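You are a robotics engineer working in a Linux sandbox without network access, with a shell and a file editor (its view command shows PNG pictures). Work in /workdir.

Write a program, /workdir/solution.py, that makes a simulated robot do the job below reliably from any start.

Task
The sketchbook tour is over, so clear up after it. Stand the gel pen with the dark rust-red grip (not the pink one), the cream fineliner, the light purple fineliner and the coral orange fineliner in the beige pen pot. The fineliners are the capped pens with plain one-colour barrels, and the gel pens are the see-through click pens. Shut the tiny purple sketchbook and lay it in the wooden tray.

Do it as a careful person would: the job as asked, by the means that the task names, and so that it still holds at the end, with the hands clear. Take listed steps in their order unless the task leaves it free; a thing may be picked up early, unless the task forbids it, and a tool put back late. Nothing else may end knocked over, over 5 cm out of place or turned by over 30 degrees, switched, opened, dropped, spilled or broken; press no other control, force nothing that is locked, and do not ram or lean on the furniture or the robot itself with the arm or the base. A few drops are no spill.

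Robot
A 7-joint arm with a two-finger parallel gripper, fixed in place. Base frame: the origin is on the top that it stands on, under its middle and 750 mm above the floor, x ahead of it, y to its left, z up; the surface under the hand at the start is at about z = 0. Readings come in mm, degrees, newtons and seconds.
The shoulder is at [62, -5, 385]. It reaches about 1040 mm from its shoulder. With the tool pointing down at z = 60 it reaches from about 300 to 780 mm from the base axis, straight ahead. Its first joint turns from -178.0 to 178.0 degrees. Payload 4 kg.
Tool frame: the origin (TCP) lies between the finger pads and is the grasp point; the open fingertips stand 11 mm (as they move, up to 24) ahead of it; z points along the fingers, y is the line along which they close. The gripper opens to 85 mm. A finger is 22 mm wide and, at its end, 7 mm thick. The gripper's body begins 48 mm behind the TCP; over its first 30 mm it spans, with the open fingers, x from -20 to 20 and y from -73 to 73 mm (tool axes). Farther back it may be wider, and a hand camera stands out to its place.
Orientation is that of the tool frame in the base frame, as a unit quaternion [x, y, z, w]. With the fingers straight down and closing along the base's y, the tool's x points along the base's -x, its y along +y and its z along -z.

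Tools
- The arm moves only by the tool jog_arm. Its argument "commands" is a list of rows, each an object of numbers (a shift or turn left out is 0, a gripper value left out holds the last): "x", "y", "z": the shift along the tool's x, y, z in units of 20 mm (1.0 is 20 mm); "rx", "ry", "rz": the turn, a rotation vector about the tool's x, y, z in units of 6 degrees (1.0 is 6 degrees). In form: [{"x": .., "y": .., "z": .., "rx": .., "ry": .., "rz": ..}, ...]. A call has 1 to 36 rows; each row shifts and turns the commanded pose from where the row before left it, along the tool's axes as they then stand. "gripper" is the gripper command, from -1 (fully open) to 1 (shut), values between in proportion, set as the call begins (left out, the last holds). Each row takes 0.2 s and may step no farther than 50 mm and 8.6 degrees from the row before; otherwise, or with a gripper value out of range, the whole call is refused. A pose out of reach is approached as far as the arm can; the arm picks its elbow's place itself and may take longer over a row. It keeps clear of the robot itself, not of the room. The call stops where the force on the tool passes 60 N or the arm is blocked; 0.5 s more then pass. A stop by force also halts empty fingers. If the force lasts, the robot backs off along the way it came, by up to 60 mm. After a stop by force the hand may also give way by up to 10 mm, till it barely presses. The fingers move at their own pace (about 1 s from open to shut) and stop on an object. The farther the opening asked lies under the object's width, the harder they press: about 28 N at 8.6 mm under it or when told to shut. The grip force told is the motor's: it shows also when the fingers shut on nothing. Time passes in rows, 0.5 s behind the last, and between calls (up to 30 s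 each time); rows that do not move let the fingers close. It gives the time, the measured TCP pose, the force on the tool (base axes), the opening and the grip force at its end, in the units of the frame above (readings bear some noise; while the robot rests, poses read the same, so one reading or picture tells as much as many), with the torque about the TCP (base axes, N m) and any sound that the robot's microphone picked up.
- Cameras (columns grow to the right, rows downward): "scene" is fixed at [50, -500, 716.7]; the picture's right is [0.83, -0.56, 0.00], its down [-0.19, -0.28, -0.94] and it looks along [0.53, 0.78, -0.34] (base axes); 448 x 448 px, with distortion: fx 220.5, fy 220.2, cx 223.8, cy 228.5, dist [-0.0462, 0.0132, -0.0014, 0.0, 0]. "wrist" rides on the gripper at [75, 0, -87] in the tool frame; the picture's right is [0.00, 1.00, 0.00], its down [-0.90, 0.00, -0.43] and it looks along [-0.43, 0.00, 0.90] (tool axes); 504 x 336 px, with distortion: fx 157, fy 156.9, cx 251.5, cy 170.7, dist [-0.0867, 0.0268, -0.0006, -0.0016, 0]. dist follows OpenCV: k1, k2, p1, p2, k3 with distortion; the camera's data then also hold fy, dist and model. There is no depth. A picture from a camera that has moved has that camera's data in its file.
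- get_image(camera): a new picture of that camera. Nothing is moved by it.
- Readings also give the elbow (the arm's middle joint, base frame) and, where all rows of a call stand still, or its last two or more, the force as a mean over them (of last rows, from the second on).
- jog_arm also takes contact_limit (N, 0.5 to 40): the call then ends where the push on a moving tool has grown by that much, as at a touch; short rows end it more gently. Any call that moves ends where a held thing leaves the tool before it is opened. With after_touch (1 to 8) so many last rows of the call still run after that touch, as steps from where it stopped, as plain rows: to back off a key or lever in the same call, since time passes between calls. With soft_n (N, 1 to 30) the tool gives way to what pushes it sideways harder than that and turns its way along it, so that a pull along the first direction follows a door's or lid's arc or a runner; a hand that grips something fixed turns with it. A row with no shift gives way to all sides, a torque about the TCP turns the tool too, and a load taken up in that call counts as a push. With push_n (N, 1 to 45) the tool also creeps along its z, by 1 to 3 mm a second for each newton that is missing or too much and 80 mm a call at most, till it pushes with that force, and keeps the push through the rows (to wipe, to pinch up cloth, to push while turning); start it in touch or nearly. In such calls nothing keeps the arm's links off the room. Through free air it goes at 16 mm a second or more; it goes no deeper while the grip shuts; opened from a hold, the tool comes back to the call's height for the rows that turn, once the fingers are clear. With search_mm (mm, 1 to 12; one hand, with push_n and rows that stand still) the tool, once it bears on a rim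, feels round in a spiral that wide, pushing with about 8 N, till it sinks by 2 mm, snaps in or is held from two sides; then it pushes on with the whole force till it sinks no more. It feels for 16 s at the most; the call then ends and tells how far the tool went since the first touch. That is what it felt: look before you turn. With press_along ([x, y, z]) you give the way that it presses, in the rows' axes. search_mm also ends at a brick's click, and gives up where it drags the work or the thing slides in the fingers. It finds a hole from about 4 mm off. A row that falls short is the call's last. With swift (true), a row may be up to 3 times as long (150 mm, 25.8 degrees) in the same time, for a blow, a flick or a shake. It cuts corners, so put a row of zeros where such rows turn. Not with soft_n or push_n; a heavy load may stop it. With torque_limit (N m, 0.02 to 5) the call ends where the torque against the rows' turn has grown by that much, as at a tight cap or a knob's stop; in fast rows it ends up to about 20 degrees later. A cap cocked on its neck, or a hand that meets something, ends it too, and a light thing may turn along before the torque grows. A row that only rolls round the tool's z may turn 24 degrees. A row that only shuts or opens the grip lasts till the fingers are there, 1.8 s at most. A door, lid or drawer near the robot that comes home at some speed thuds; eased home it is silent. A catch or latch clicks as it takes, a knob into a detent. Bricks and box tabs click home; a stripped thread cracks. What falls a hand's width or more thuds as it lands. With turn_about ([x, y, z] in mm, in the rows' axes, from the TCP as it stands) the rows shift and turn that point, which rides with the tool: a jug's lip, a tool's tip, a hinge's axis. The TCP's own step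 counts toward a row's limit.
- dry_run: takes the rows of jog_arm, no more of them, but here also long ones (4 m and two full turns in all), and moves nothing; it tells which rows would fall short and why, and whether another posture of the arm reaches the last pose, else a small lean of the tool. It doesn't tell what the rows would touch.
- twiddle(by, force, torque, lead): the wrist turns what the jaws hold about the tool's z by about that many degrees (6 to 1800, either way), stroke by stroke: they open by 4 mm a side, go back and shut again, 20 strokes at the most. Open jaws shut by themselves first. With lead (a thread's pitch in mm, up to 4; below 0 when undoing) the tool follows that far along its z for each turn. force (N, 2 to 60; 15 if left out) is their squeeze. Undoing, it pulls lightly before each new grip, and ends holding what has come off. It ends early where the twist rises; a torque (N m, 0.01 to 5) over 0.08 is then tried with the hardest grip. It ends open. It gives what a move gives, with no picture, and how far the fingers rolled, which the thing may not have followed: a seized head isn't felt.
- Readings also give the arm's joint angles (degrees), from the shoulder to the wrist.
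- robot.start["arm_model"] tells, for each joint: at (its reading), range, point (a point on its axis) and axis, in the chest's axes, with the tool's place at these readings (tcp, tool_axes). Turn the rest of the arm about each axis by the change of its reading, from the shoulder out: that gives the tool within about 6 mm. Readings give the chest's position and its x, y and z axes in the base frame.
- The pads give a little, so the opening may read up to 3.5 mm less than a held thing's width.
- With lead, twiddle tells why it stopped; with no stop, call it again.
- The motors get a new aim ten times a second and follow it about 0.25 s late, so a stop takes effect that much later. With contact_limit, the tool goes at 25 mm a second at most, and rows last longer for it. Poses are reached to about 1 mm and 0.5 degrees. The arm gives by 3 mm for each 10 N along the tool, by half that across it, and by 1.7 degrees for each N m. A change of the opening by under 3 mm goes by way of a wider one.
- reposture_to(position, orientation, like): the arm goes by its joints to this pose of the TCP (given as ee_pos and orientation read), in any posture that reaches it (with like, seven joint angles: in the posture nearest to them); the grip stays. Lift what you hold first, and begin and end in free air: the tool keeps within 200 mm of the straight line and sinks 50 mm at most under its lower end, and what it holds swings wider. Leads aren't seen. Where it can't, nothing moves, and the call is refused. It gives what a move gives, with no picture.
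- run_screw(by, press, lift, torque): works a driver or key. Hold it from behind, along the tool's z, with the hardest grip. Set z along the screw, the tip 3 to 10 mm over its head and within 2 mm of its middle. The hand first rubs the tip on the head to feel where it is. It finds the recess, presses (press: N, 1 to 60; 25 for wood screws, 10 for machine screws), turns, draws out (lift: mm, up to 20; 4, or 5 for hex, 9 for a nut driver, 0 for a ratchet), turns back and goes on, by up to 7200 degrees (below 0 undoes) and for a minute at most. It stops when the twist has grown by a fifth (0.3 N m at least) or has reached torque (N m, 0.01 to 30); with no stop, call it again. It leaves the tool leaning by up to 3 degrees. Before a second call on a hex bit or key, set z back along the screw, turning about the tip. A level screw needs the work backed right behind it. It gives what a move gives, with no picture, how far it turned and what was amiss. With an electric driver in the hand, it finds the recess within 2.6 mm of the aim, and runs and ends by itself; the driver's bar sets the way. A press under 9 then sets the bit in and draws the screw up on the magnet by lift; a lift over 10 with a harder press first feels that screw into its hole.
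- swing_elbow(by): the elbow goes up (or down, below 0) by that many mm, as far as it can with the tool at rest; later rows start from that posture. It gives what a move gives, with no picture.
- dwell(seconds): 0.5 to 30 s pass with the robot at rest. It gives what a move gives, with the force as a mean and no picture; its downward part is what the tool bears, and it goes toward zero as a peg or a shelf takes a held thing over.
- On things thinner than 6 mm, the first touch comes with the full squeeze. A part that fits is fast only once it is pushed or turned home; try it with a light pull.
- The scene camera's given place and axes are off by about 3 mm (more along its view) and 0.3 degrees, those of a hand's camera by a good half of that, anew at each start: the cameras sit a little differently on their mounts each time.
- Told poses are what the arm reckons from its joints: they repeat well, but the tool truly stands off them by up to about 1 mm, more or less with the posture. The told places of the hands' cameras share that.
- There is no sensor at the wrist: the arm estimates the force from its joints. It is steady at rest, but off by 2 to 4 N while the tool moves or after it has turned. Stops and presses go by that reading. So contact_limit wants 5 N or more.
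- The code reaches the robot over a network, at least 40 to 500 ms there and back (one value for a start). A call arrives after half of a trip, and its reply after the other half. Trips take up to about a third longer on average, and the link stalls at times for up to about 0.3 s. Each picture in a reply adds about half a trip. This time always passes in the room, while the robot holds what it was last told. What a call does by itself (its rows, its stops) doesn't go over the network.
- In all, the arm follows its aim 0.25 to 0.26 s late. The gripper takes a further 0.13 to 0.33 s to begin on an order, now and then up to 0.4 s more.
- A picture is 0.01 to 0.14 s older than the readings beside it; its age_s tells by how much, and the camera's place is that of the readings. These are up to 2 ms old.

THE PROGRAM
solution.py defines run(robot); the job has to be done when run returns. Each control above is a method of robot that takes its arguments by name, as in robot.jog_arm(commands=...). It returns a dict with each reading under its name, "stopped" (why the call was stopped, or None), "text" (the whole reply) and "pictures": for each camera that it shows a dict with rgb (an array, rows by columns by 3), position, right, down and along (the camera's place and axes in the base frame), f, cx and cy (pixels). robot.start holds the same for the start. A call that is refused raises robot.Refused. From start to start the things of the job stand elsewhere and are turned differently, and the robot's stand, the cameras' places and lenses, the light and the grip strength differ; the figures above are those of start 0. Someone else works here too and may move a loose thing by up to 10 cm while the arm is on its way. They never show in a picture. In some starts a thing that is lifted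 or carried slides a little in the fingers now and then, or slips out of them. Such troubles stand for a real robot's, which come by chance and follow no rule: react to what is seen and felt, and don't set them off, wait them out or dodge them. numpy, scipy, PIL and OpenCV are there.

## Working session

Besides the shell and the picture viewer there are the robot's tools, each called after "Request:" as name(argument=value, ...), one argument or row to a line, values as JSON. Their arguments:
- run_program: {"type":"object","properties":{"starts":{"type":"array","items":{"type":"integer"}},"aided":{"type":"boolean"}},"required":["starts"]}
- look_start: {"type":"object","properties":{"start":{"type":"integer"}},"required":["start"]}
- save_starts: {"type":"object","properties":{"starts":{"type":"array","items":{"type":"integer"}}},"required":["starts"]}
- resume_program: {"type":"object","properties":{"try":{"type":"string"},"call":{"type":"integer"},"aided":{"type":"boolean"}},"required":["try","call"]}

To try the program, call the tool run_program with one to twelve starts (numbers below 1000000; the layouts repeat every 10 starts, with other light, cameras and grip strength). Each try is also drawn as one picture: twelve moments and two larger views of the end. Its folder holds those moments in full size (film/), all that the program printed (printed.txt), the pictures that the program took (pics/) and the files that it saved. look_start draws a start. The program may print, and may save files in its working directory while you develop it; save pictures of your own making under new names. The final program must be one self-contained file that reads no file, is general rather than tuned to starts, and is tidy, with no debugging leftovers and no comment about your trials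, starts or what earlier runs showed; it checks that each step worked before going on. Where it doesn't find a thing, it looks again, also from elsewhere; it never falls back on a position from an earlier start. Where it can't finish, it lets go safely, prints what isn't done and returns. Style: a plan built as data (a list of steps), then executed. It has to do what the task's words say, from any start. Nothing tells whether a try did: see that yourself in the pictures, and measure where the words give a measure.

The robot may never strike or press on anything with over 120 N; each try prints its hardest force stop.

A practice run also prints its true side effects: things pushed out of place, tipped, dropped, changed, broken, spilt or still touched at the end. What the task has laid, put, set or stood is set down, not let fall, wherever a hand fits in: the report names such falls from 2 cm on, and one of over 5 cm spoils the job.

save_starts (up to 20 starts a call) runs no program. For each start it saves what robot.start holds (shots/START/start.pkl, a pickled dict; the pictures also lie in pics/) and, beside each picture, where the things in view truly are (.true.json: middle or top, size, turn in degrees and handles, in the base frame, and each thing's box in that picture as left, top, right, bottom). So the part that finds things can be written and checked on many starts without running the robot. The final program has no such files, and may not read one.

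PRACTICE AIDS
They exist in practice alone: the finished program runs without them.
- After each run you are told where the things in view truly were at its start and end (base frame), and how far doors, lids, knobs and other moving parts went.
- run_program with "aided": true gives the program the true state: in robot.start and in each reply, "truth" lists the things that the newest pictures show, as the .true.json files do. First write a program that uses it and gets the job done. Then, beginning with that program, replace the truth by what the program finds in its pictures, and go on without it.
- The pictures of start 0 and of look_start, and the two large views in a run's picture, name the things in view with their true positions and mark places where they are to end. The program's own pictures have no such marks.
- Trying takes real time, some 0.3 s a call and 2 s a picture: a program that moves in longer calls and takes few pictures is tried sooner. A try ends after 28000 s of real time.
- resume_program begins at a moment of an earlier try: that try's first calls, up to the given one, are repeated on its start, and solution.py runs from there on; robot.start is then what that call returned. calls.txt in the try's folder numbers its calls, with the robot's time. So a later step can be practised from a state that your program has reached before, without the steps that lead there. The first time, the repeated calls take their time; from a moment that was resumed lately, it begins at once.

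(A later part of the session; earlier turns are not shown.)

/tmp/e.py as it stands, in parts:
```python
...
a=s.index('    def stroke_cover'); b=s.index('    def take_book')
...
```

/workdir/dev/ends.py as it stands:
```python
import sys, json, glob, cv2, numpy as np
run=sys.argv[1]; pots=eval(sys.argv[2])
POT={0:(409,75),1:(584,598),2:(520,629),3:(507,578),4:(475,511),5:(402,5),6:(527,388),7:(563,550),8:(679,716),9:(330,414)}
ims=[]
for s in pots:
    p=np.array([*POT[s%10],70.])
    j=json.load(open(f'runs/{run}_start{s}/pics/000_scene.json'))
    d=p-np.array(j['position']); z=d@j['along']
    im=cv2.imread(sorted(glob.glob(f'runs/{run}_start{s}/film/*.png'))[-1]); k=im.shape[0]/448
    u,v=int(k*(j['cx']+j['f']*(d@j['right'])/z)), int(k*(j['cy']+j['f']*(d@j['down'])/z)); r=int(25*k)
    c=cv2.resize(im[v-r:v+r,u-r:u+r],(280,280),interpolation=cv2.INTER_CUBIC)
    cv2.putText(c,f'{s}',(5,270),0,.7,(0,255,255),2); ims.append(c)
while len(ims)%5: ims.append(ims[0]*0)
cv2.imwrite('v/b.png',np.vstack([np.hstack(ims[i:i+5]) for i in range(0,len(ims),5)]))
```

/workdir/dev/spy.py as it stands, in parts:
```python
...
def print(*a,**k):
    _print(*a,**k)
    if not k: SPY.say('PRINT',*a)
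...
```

View /workdir/v/a.png

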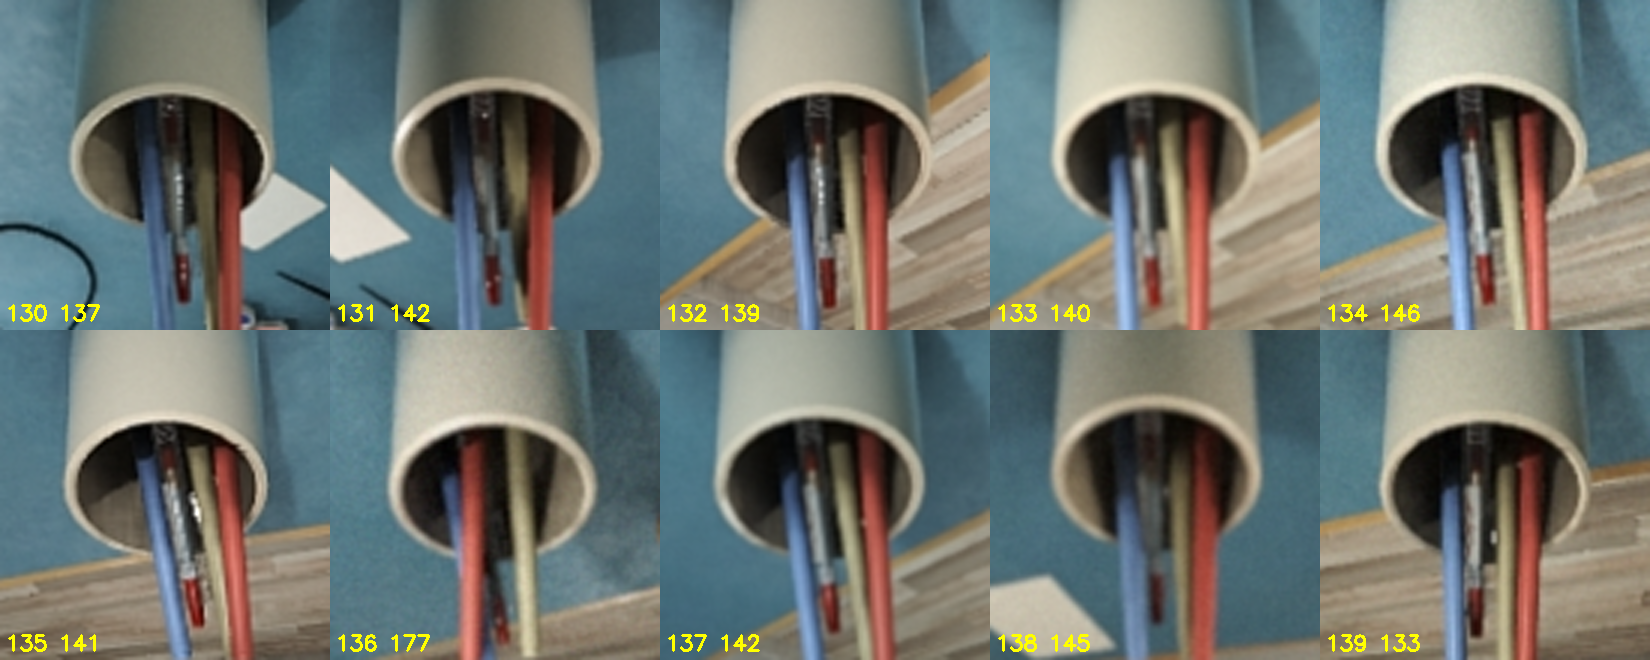

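View /workdir/v/b.png

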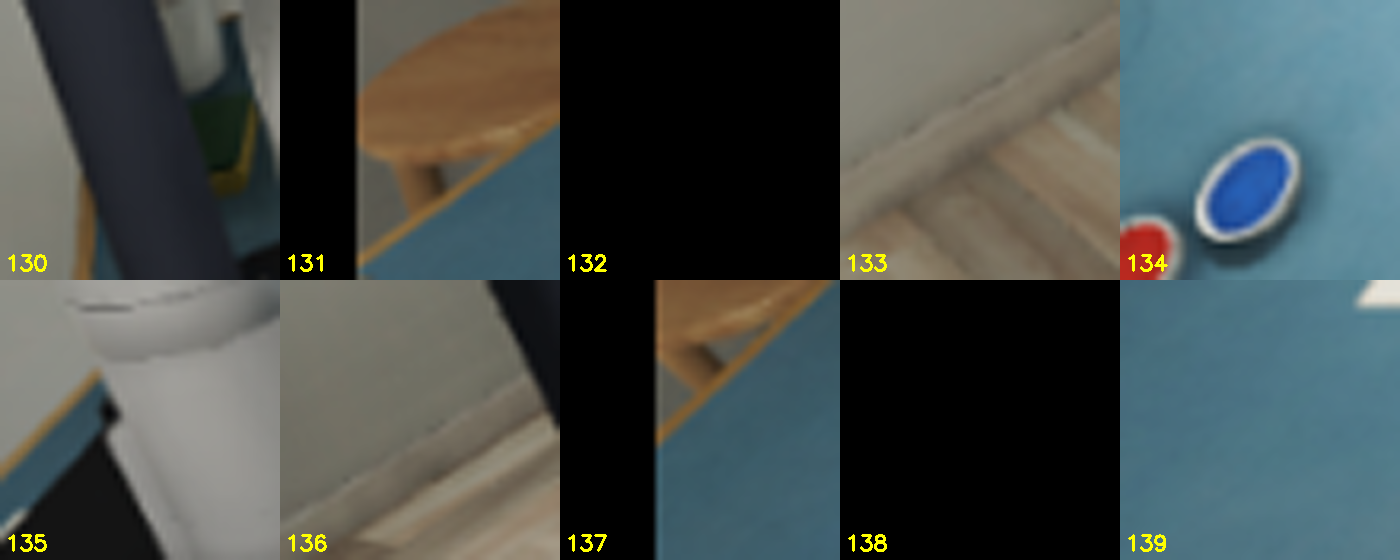

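```bash
cd /workdir && sed -i 's/; r=int(25\*k)/; r=int(25*k); u+=(im.shape[1]-im.shape[0])\/\/2/' dev/ends.py && python dev/ends.py 028 "range(130,140)" && python - <<'EOF'
import glob,cv2,numpy as np,json
fs=sorted(glob.glob('runs/028_start136/pics/*_wrist.png'))
p=np.array([530,387,90.]); ims=[]
for f in fs:
    j=json.load(open(f[:-4]+'.json')); d=p-np.array(j['position'])
    if np.linalg.norm(d)<260 and abs(j['along'][2])<0.85:
        im=cv2.imread(f)[:260,122:382].copy(); cv2.putText(im,f[-13:-10],(5,20),0,.6,(0,255,255),2); ims.append(im)
while len(ims)%6: ims.append(ims[0]*0)
cv2.imwrite('v/a.png',np.vstack([np.hstack(ims[i:i+6]) for i in range(0,len(ims),6)]))
EOF
```

```text
(no output)
```

View /workdir/v/b.png

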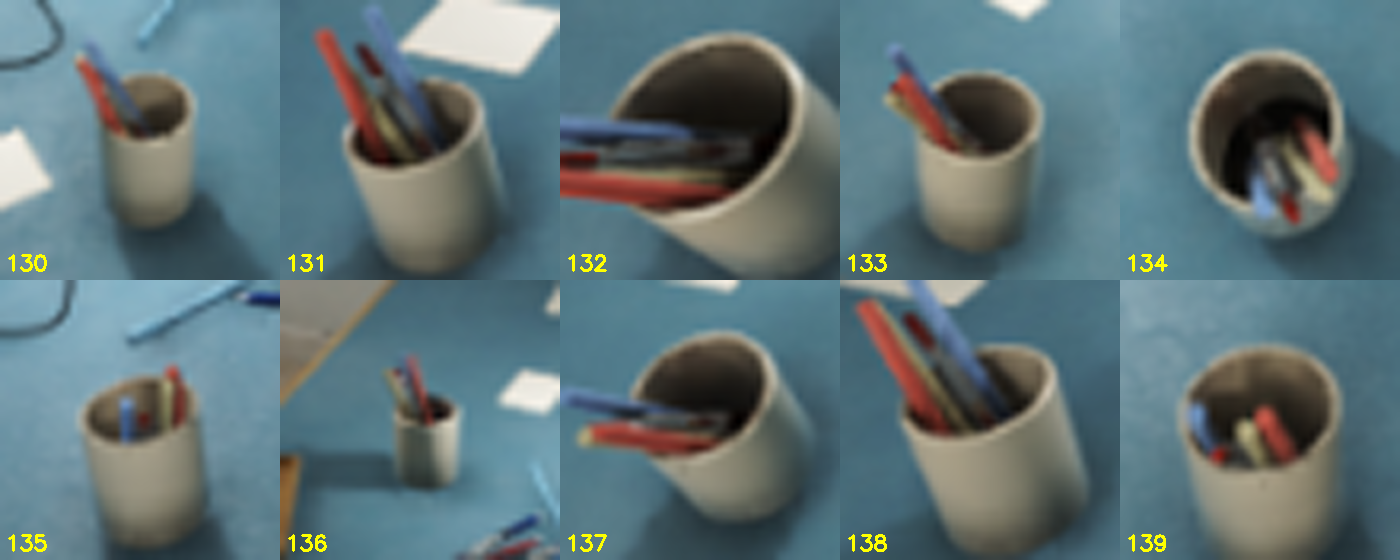

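View /workdir/v/a.png

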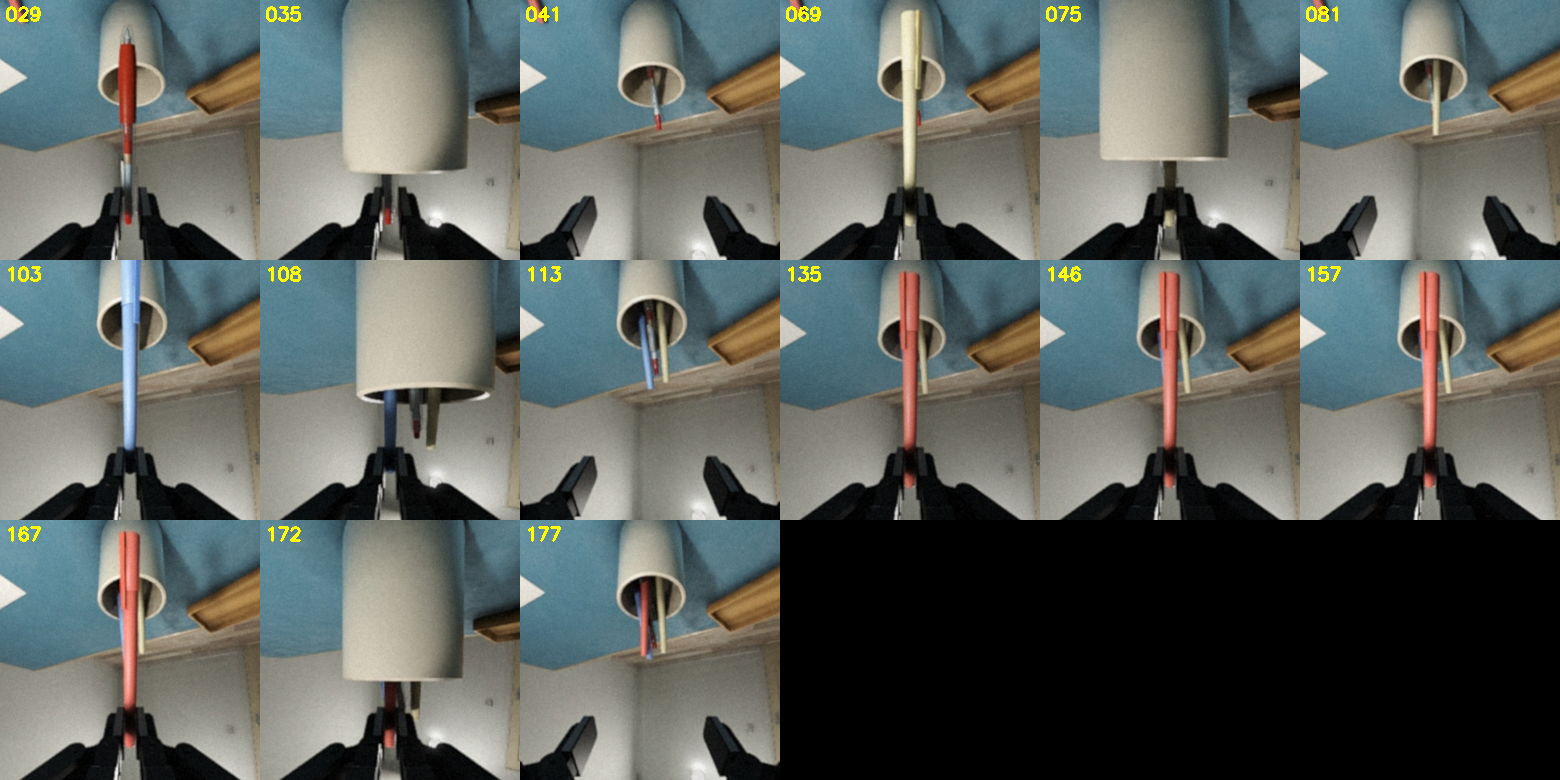

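```bash
cd /workdir && cmp solution.py runs/028_start139/solution.py && cmp solution.py runs/027_start120/solution.py && echo same; grep -nE "open\(|pickle|imwrite|imread|truth|np\.load|np\.save|TODO|debug|start [0-9]" solution.py; grep -n "print(" solution.py; grep -n "#" solution.py | cut -c1-170; python - <<'EOF'
import ast,re
src=open('/workdir/solution.py').read(); t=ast.parse(src); names=set()
for n in ast.walk(t):
    if isinstance(n,(ast.FunctionDef,ast.ClassDef)): names.add(n.name)
    if isinstance(n,ast.Name) and isinstance(n.ctx,ast.Store): names.add(n.id)
    if isinstance(n,ast.alias): names.add(n.asname or n.name)
print('used once:',[n for n in names if len(re.findall(r'\b'+re.escape(n)+r'\b',src))<2])
EOF
cat runs/02[78]_start*/printed.txt | sort | uniq -c
```

```text
same
1332:            print(f"Setback in '{step.aim}': {setback}")
1341:    print("Not done: " + "; ".join(undone) if undone else "All done.")
64:# ---------------------------------------------------------------- moving
76:POLE_BEARING = 94.0  # The pole on the robot's own stand is in the upper arm's way from here on.
78:# The hand as balls in the tool frame: x, y, z, radius.
331:# ---------------------------------------------------------------- pictures
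333:# A colour is soft ranges (none, full, full, none) of hue and saturation in the plane of log(R/G) and
334:# log(B/G), and of log brightness over the desk's. The blue desk serves as the white balance.
350:# Parts of the wrist picture that the hand hides: their left halves, as (column, row).
356:# Edges of an open finger and of the palm in the tool frame, as (start, end, offset to the free side).
493:# ---------------------------------------------------------------- finding things
682:        wall = np.minimum(1, share("not desk", self.outline(view, places, -4)) / 0.75)  # Its foot mirrors the desk.
762:        backdrop = ndimage.binary_propagation(white & (off_cover > 48), mask=white)  # Too large for a page.
794:# ---------------------------------------------------------------- looking about
798:WALL_STRIP = 105.0  # Along the desk's far edge there may be a wall, and tall things in front of it.
900:        if BOOK in self.known and BOOK.is_shut(found):  # Shut, it looks the same either way round.
973:# ---------------------------------------------------------------- ways to handle the things
978:STAND_OFF_PITCH = -55.0  # At this pitch the camera sees the pot beyond the held pen's tip.
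1018:    edge = BOOK.cover_point(found.cover if found.cover < 130 else 180, BOOK.cover_width)  # Low angles show poorly.
1078:# ---------------------------------------------------------------- the job
1257:        # The fingertips brush the desk, so that they catch the back cover too.
1268:        # Spine first, low over the rim: should the pages hang open unseen under the cover, the rim folds them up.
1272:        slant = UP + 0.7 * down.axes @ to_charm  # Coming down aslant trails the dangling charm out from under the book.
1304:# ---------------------------------------------------------------- the plan
1307:# Each pen has a lane of its own in the pot: so many mm beside the middle.
used once: []
     20 All done.
```

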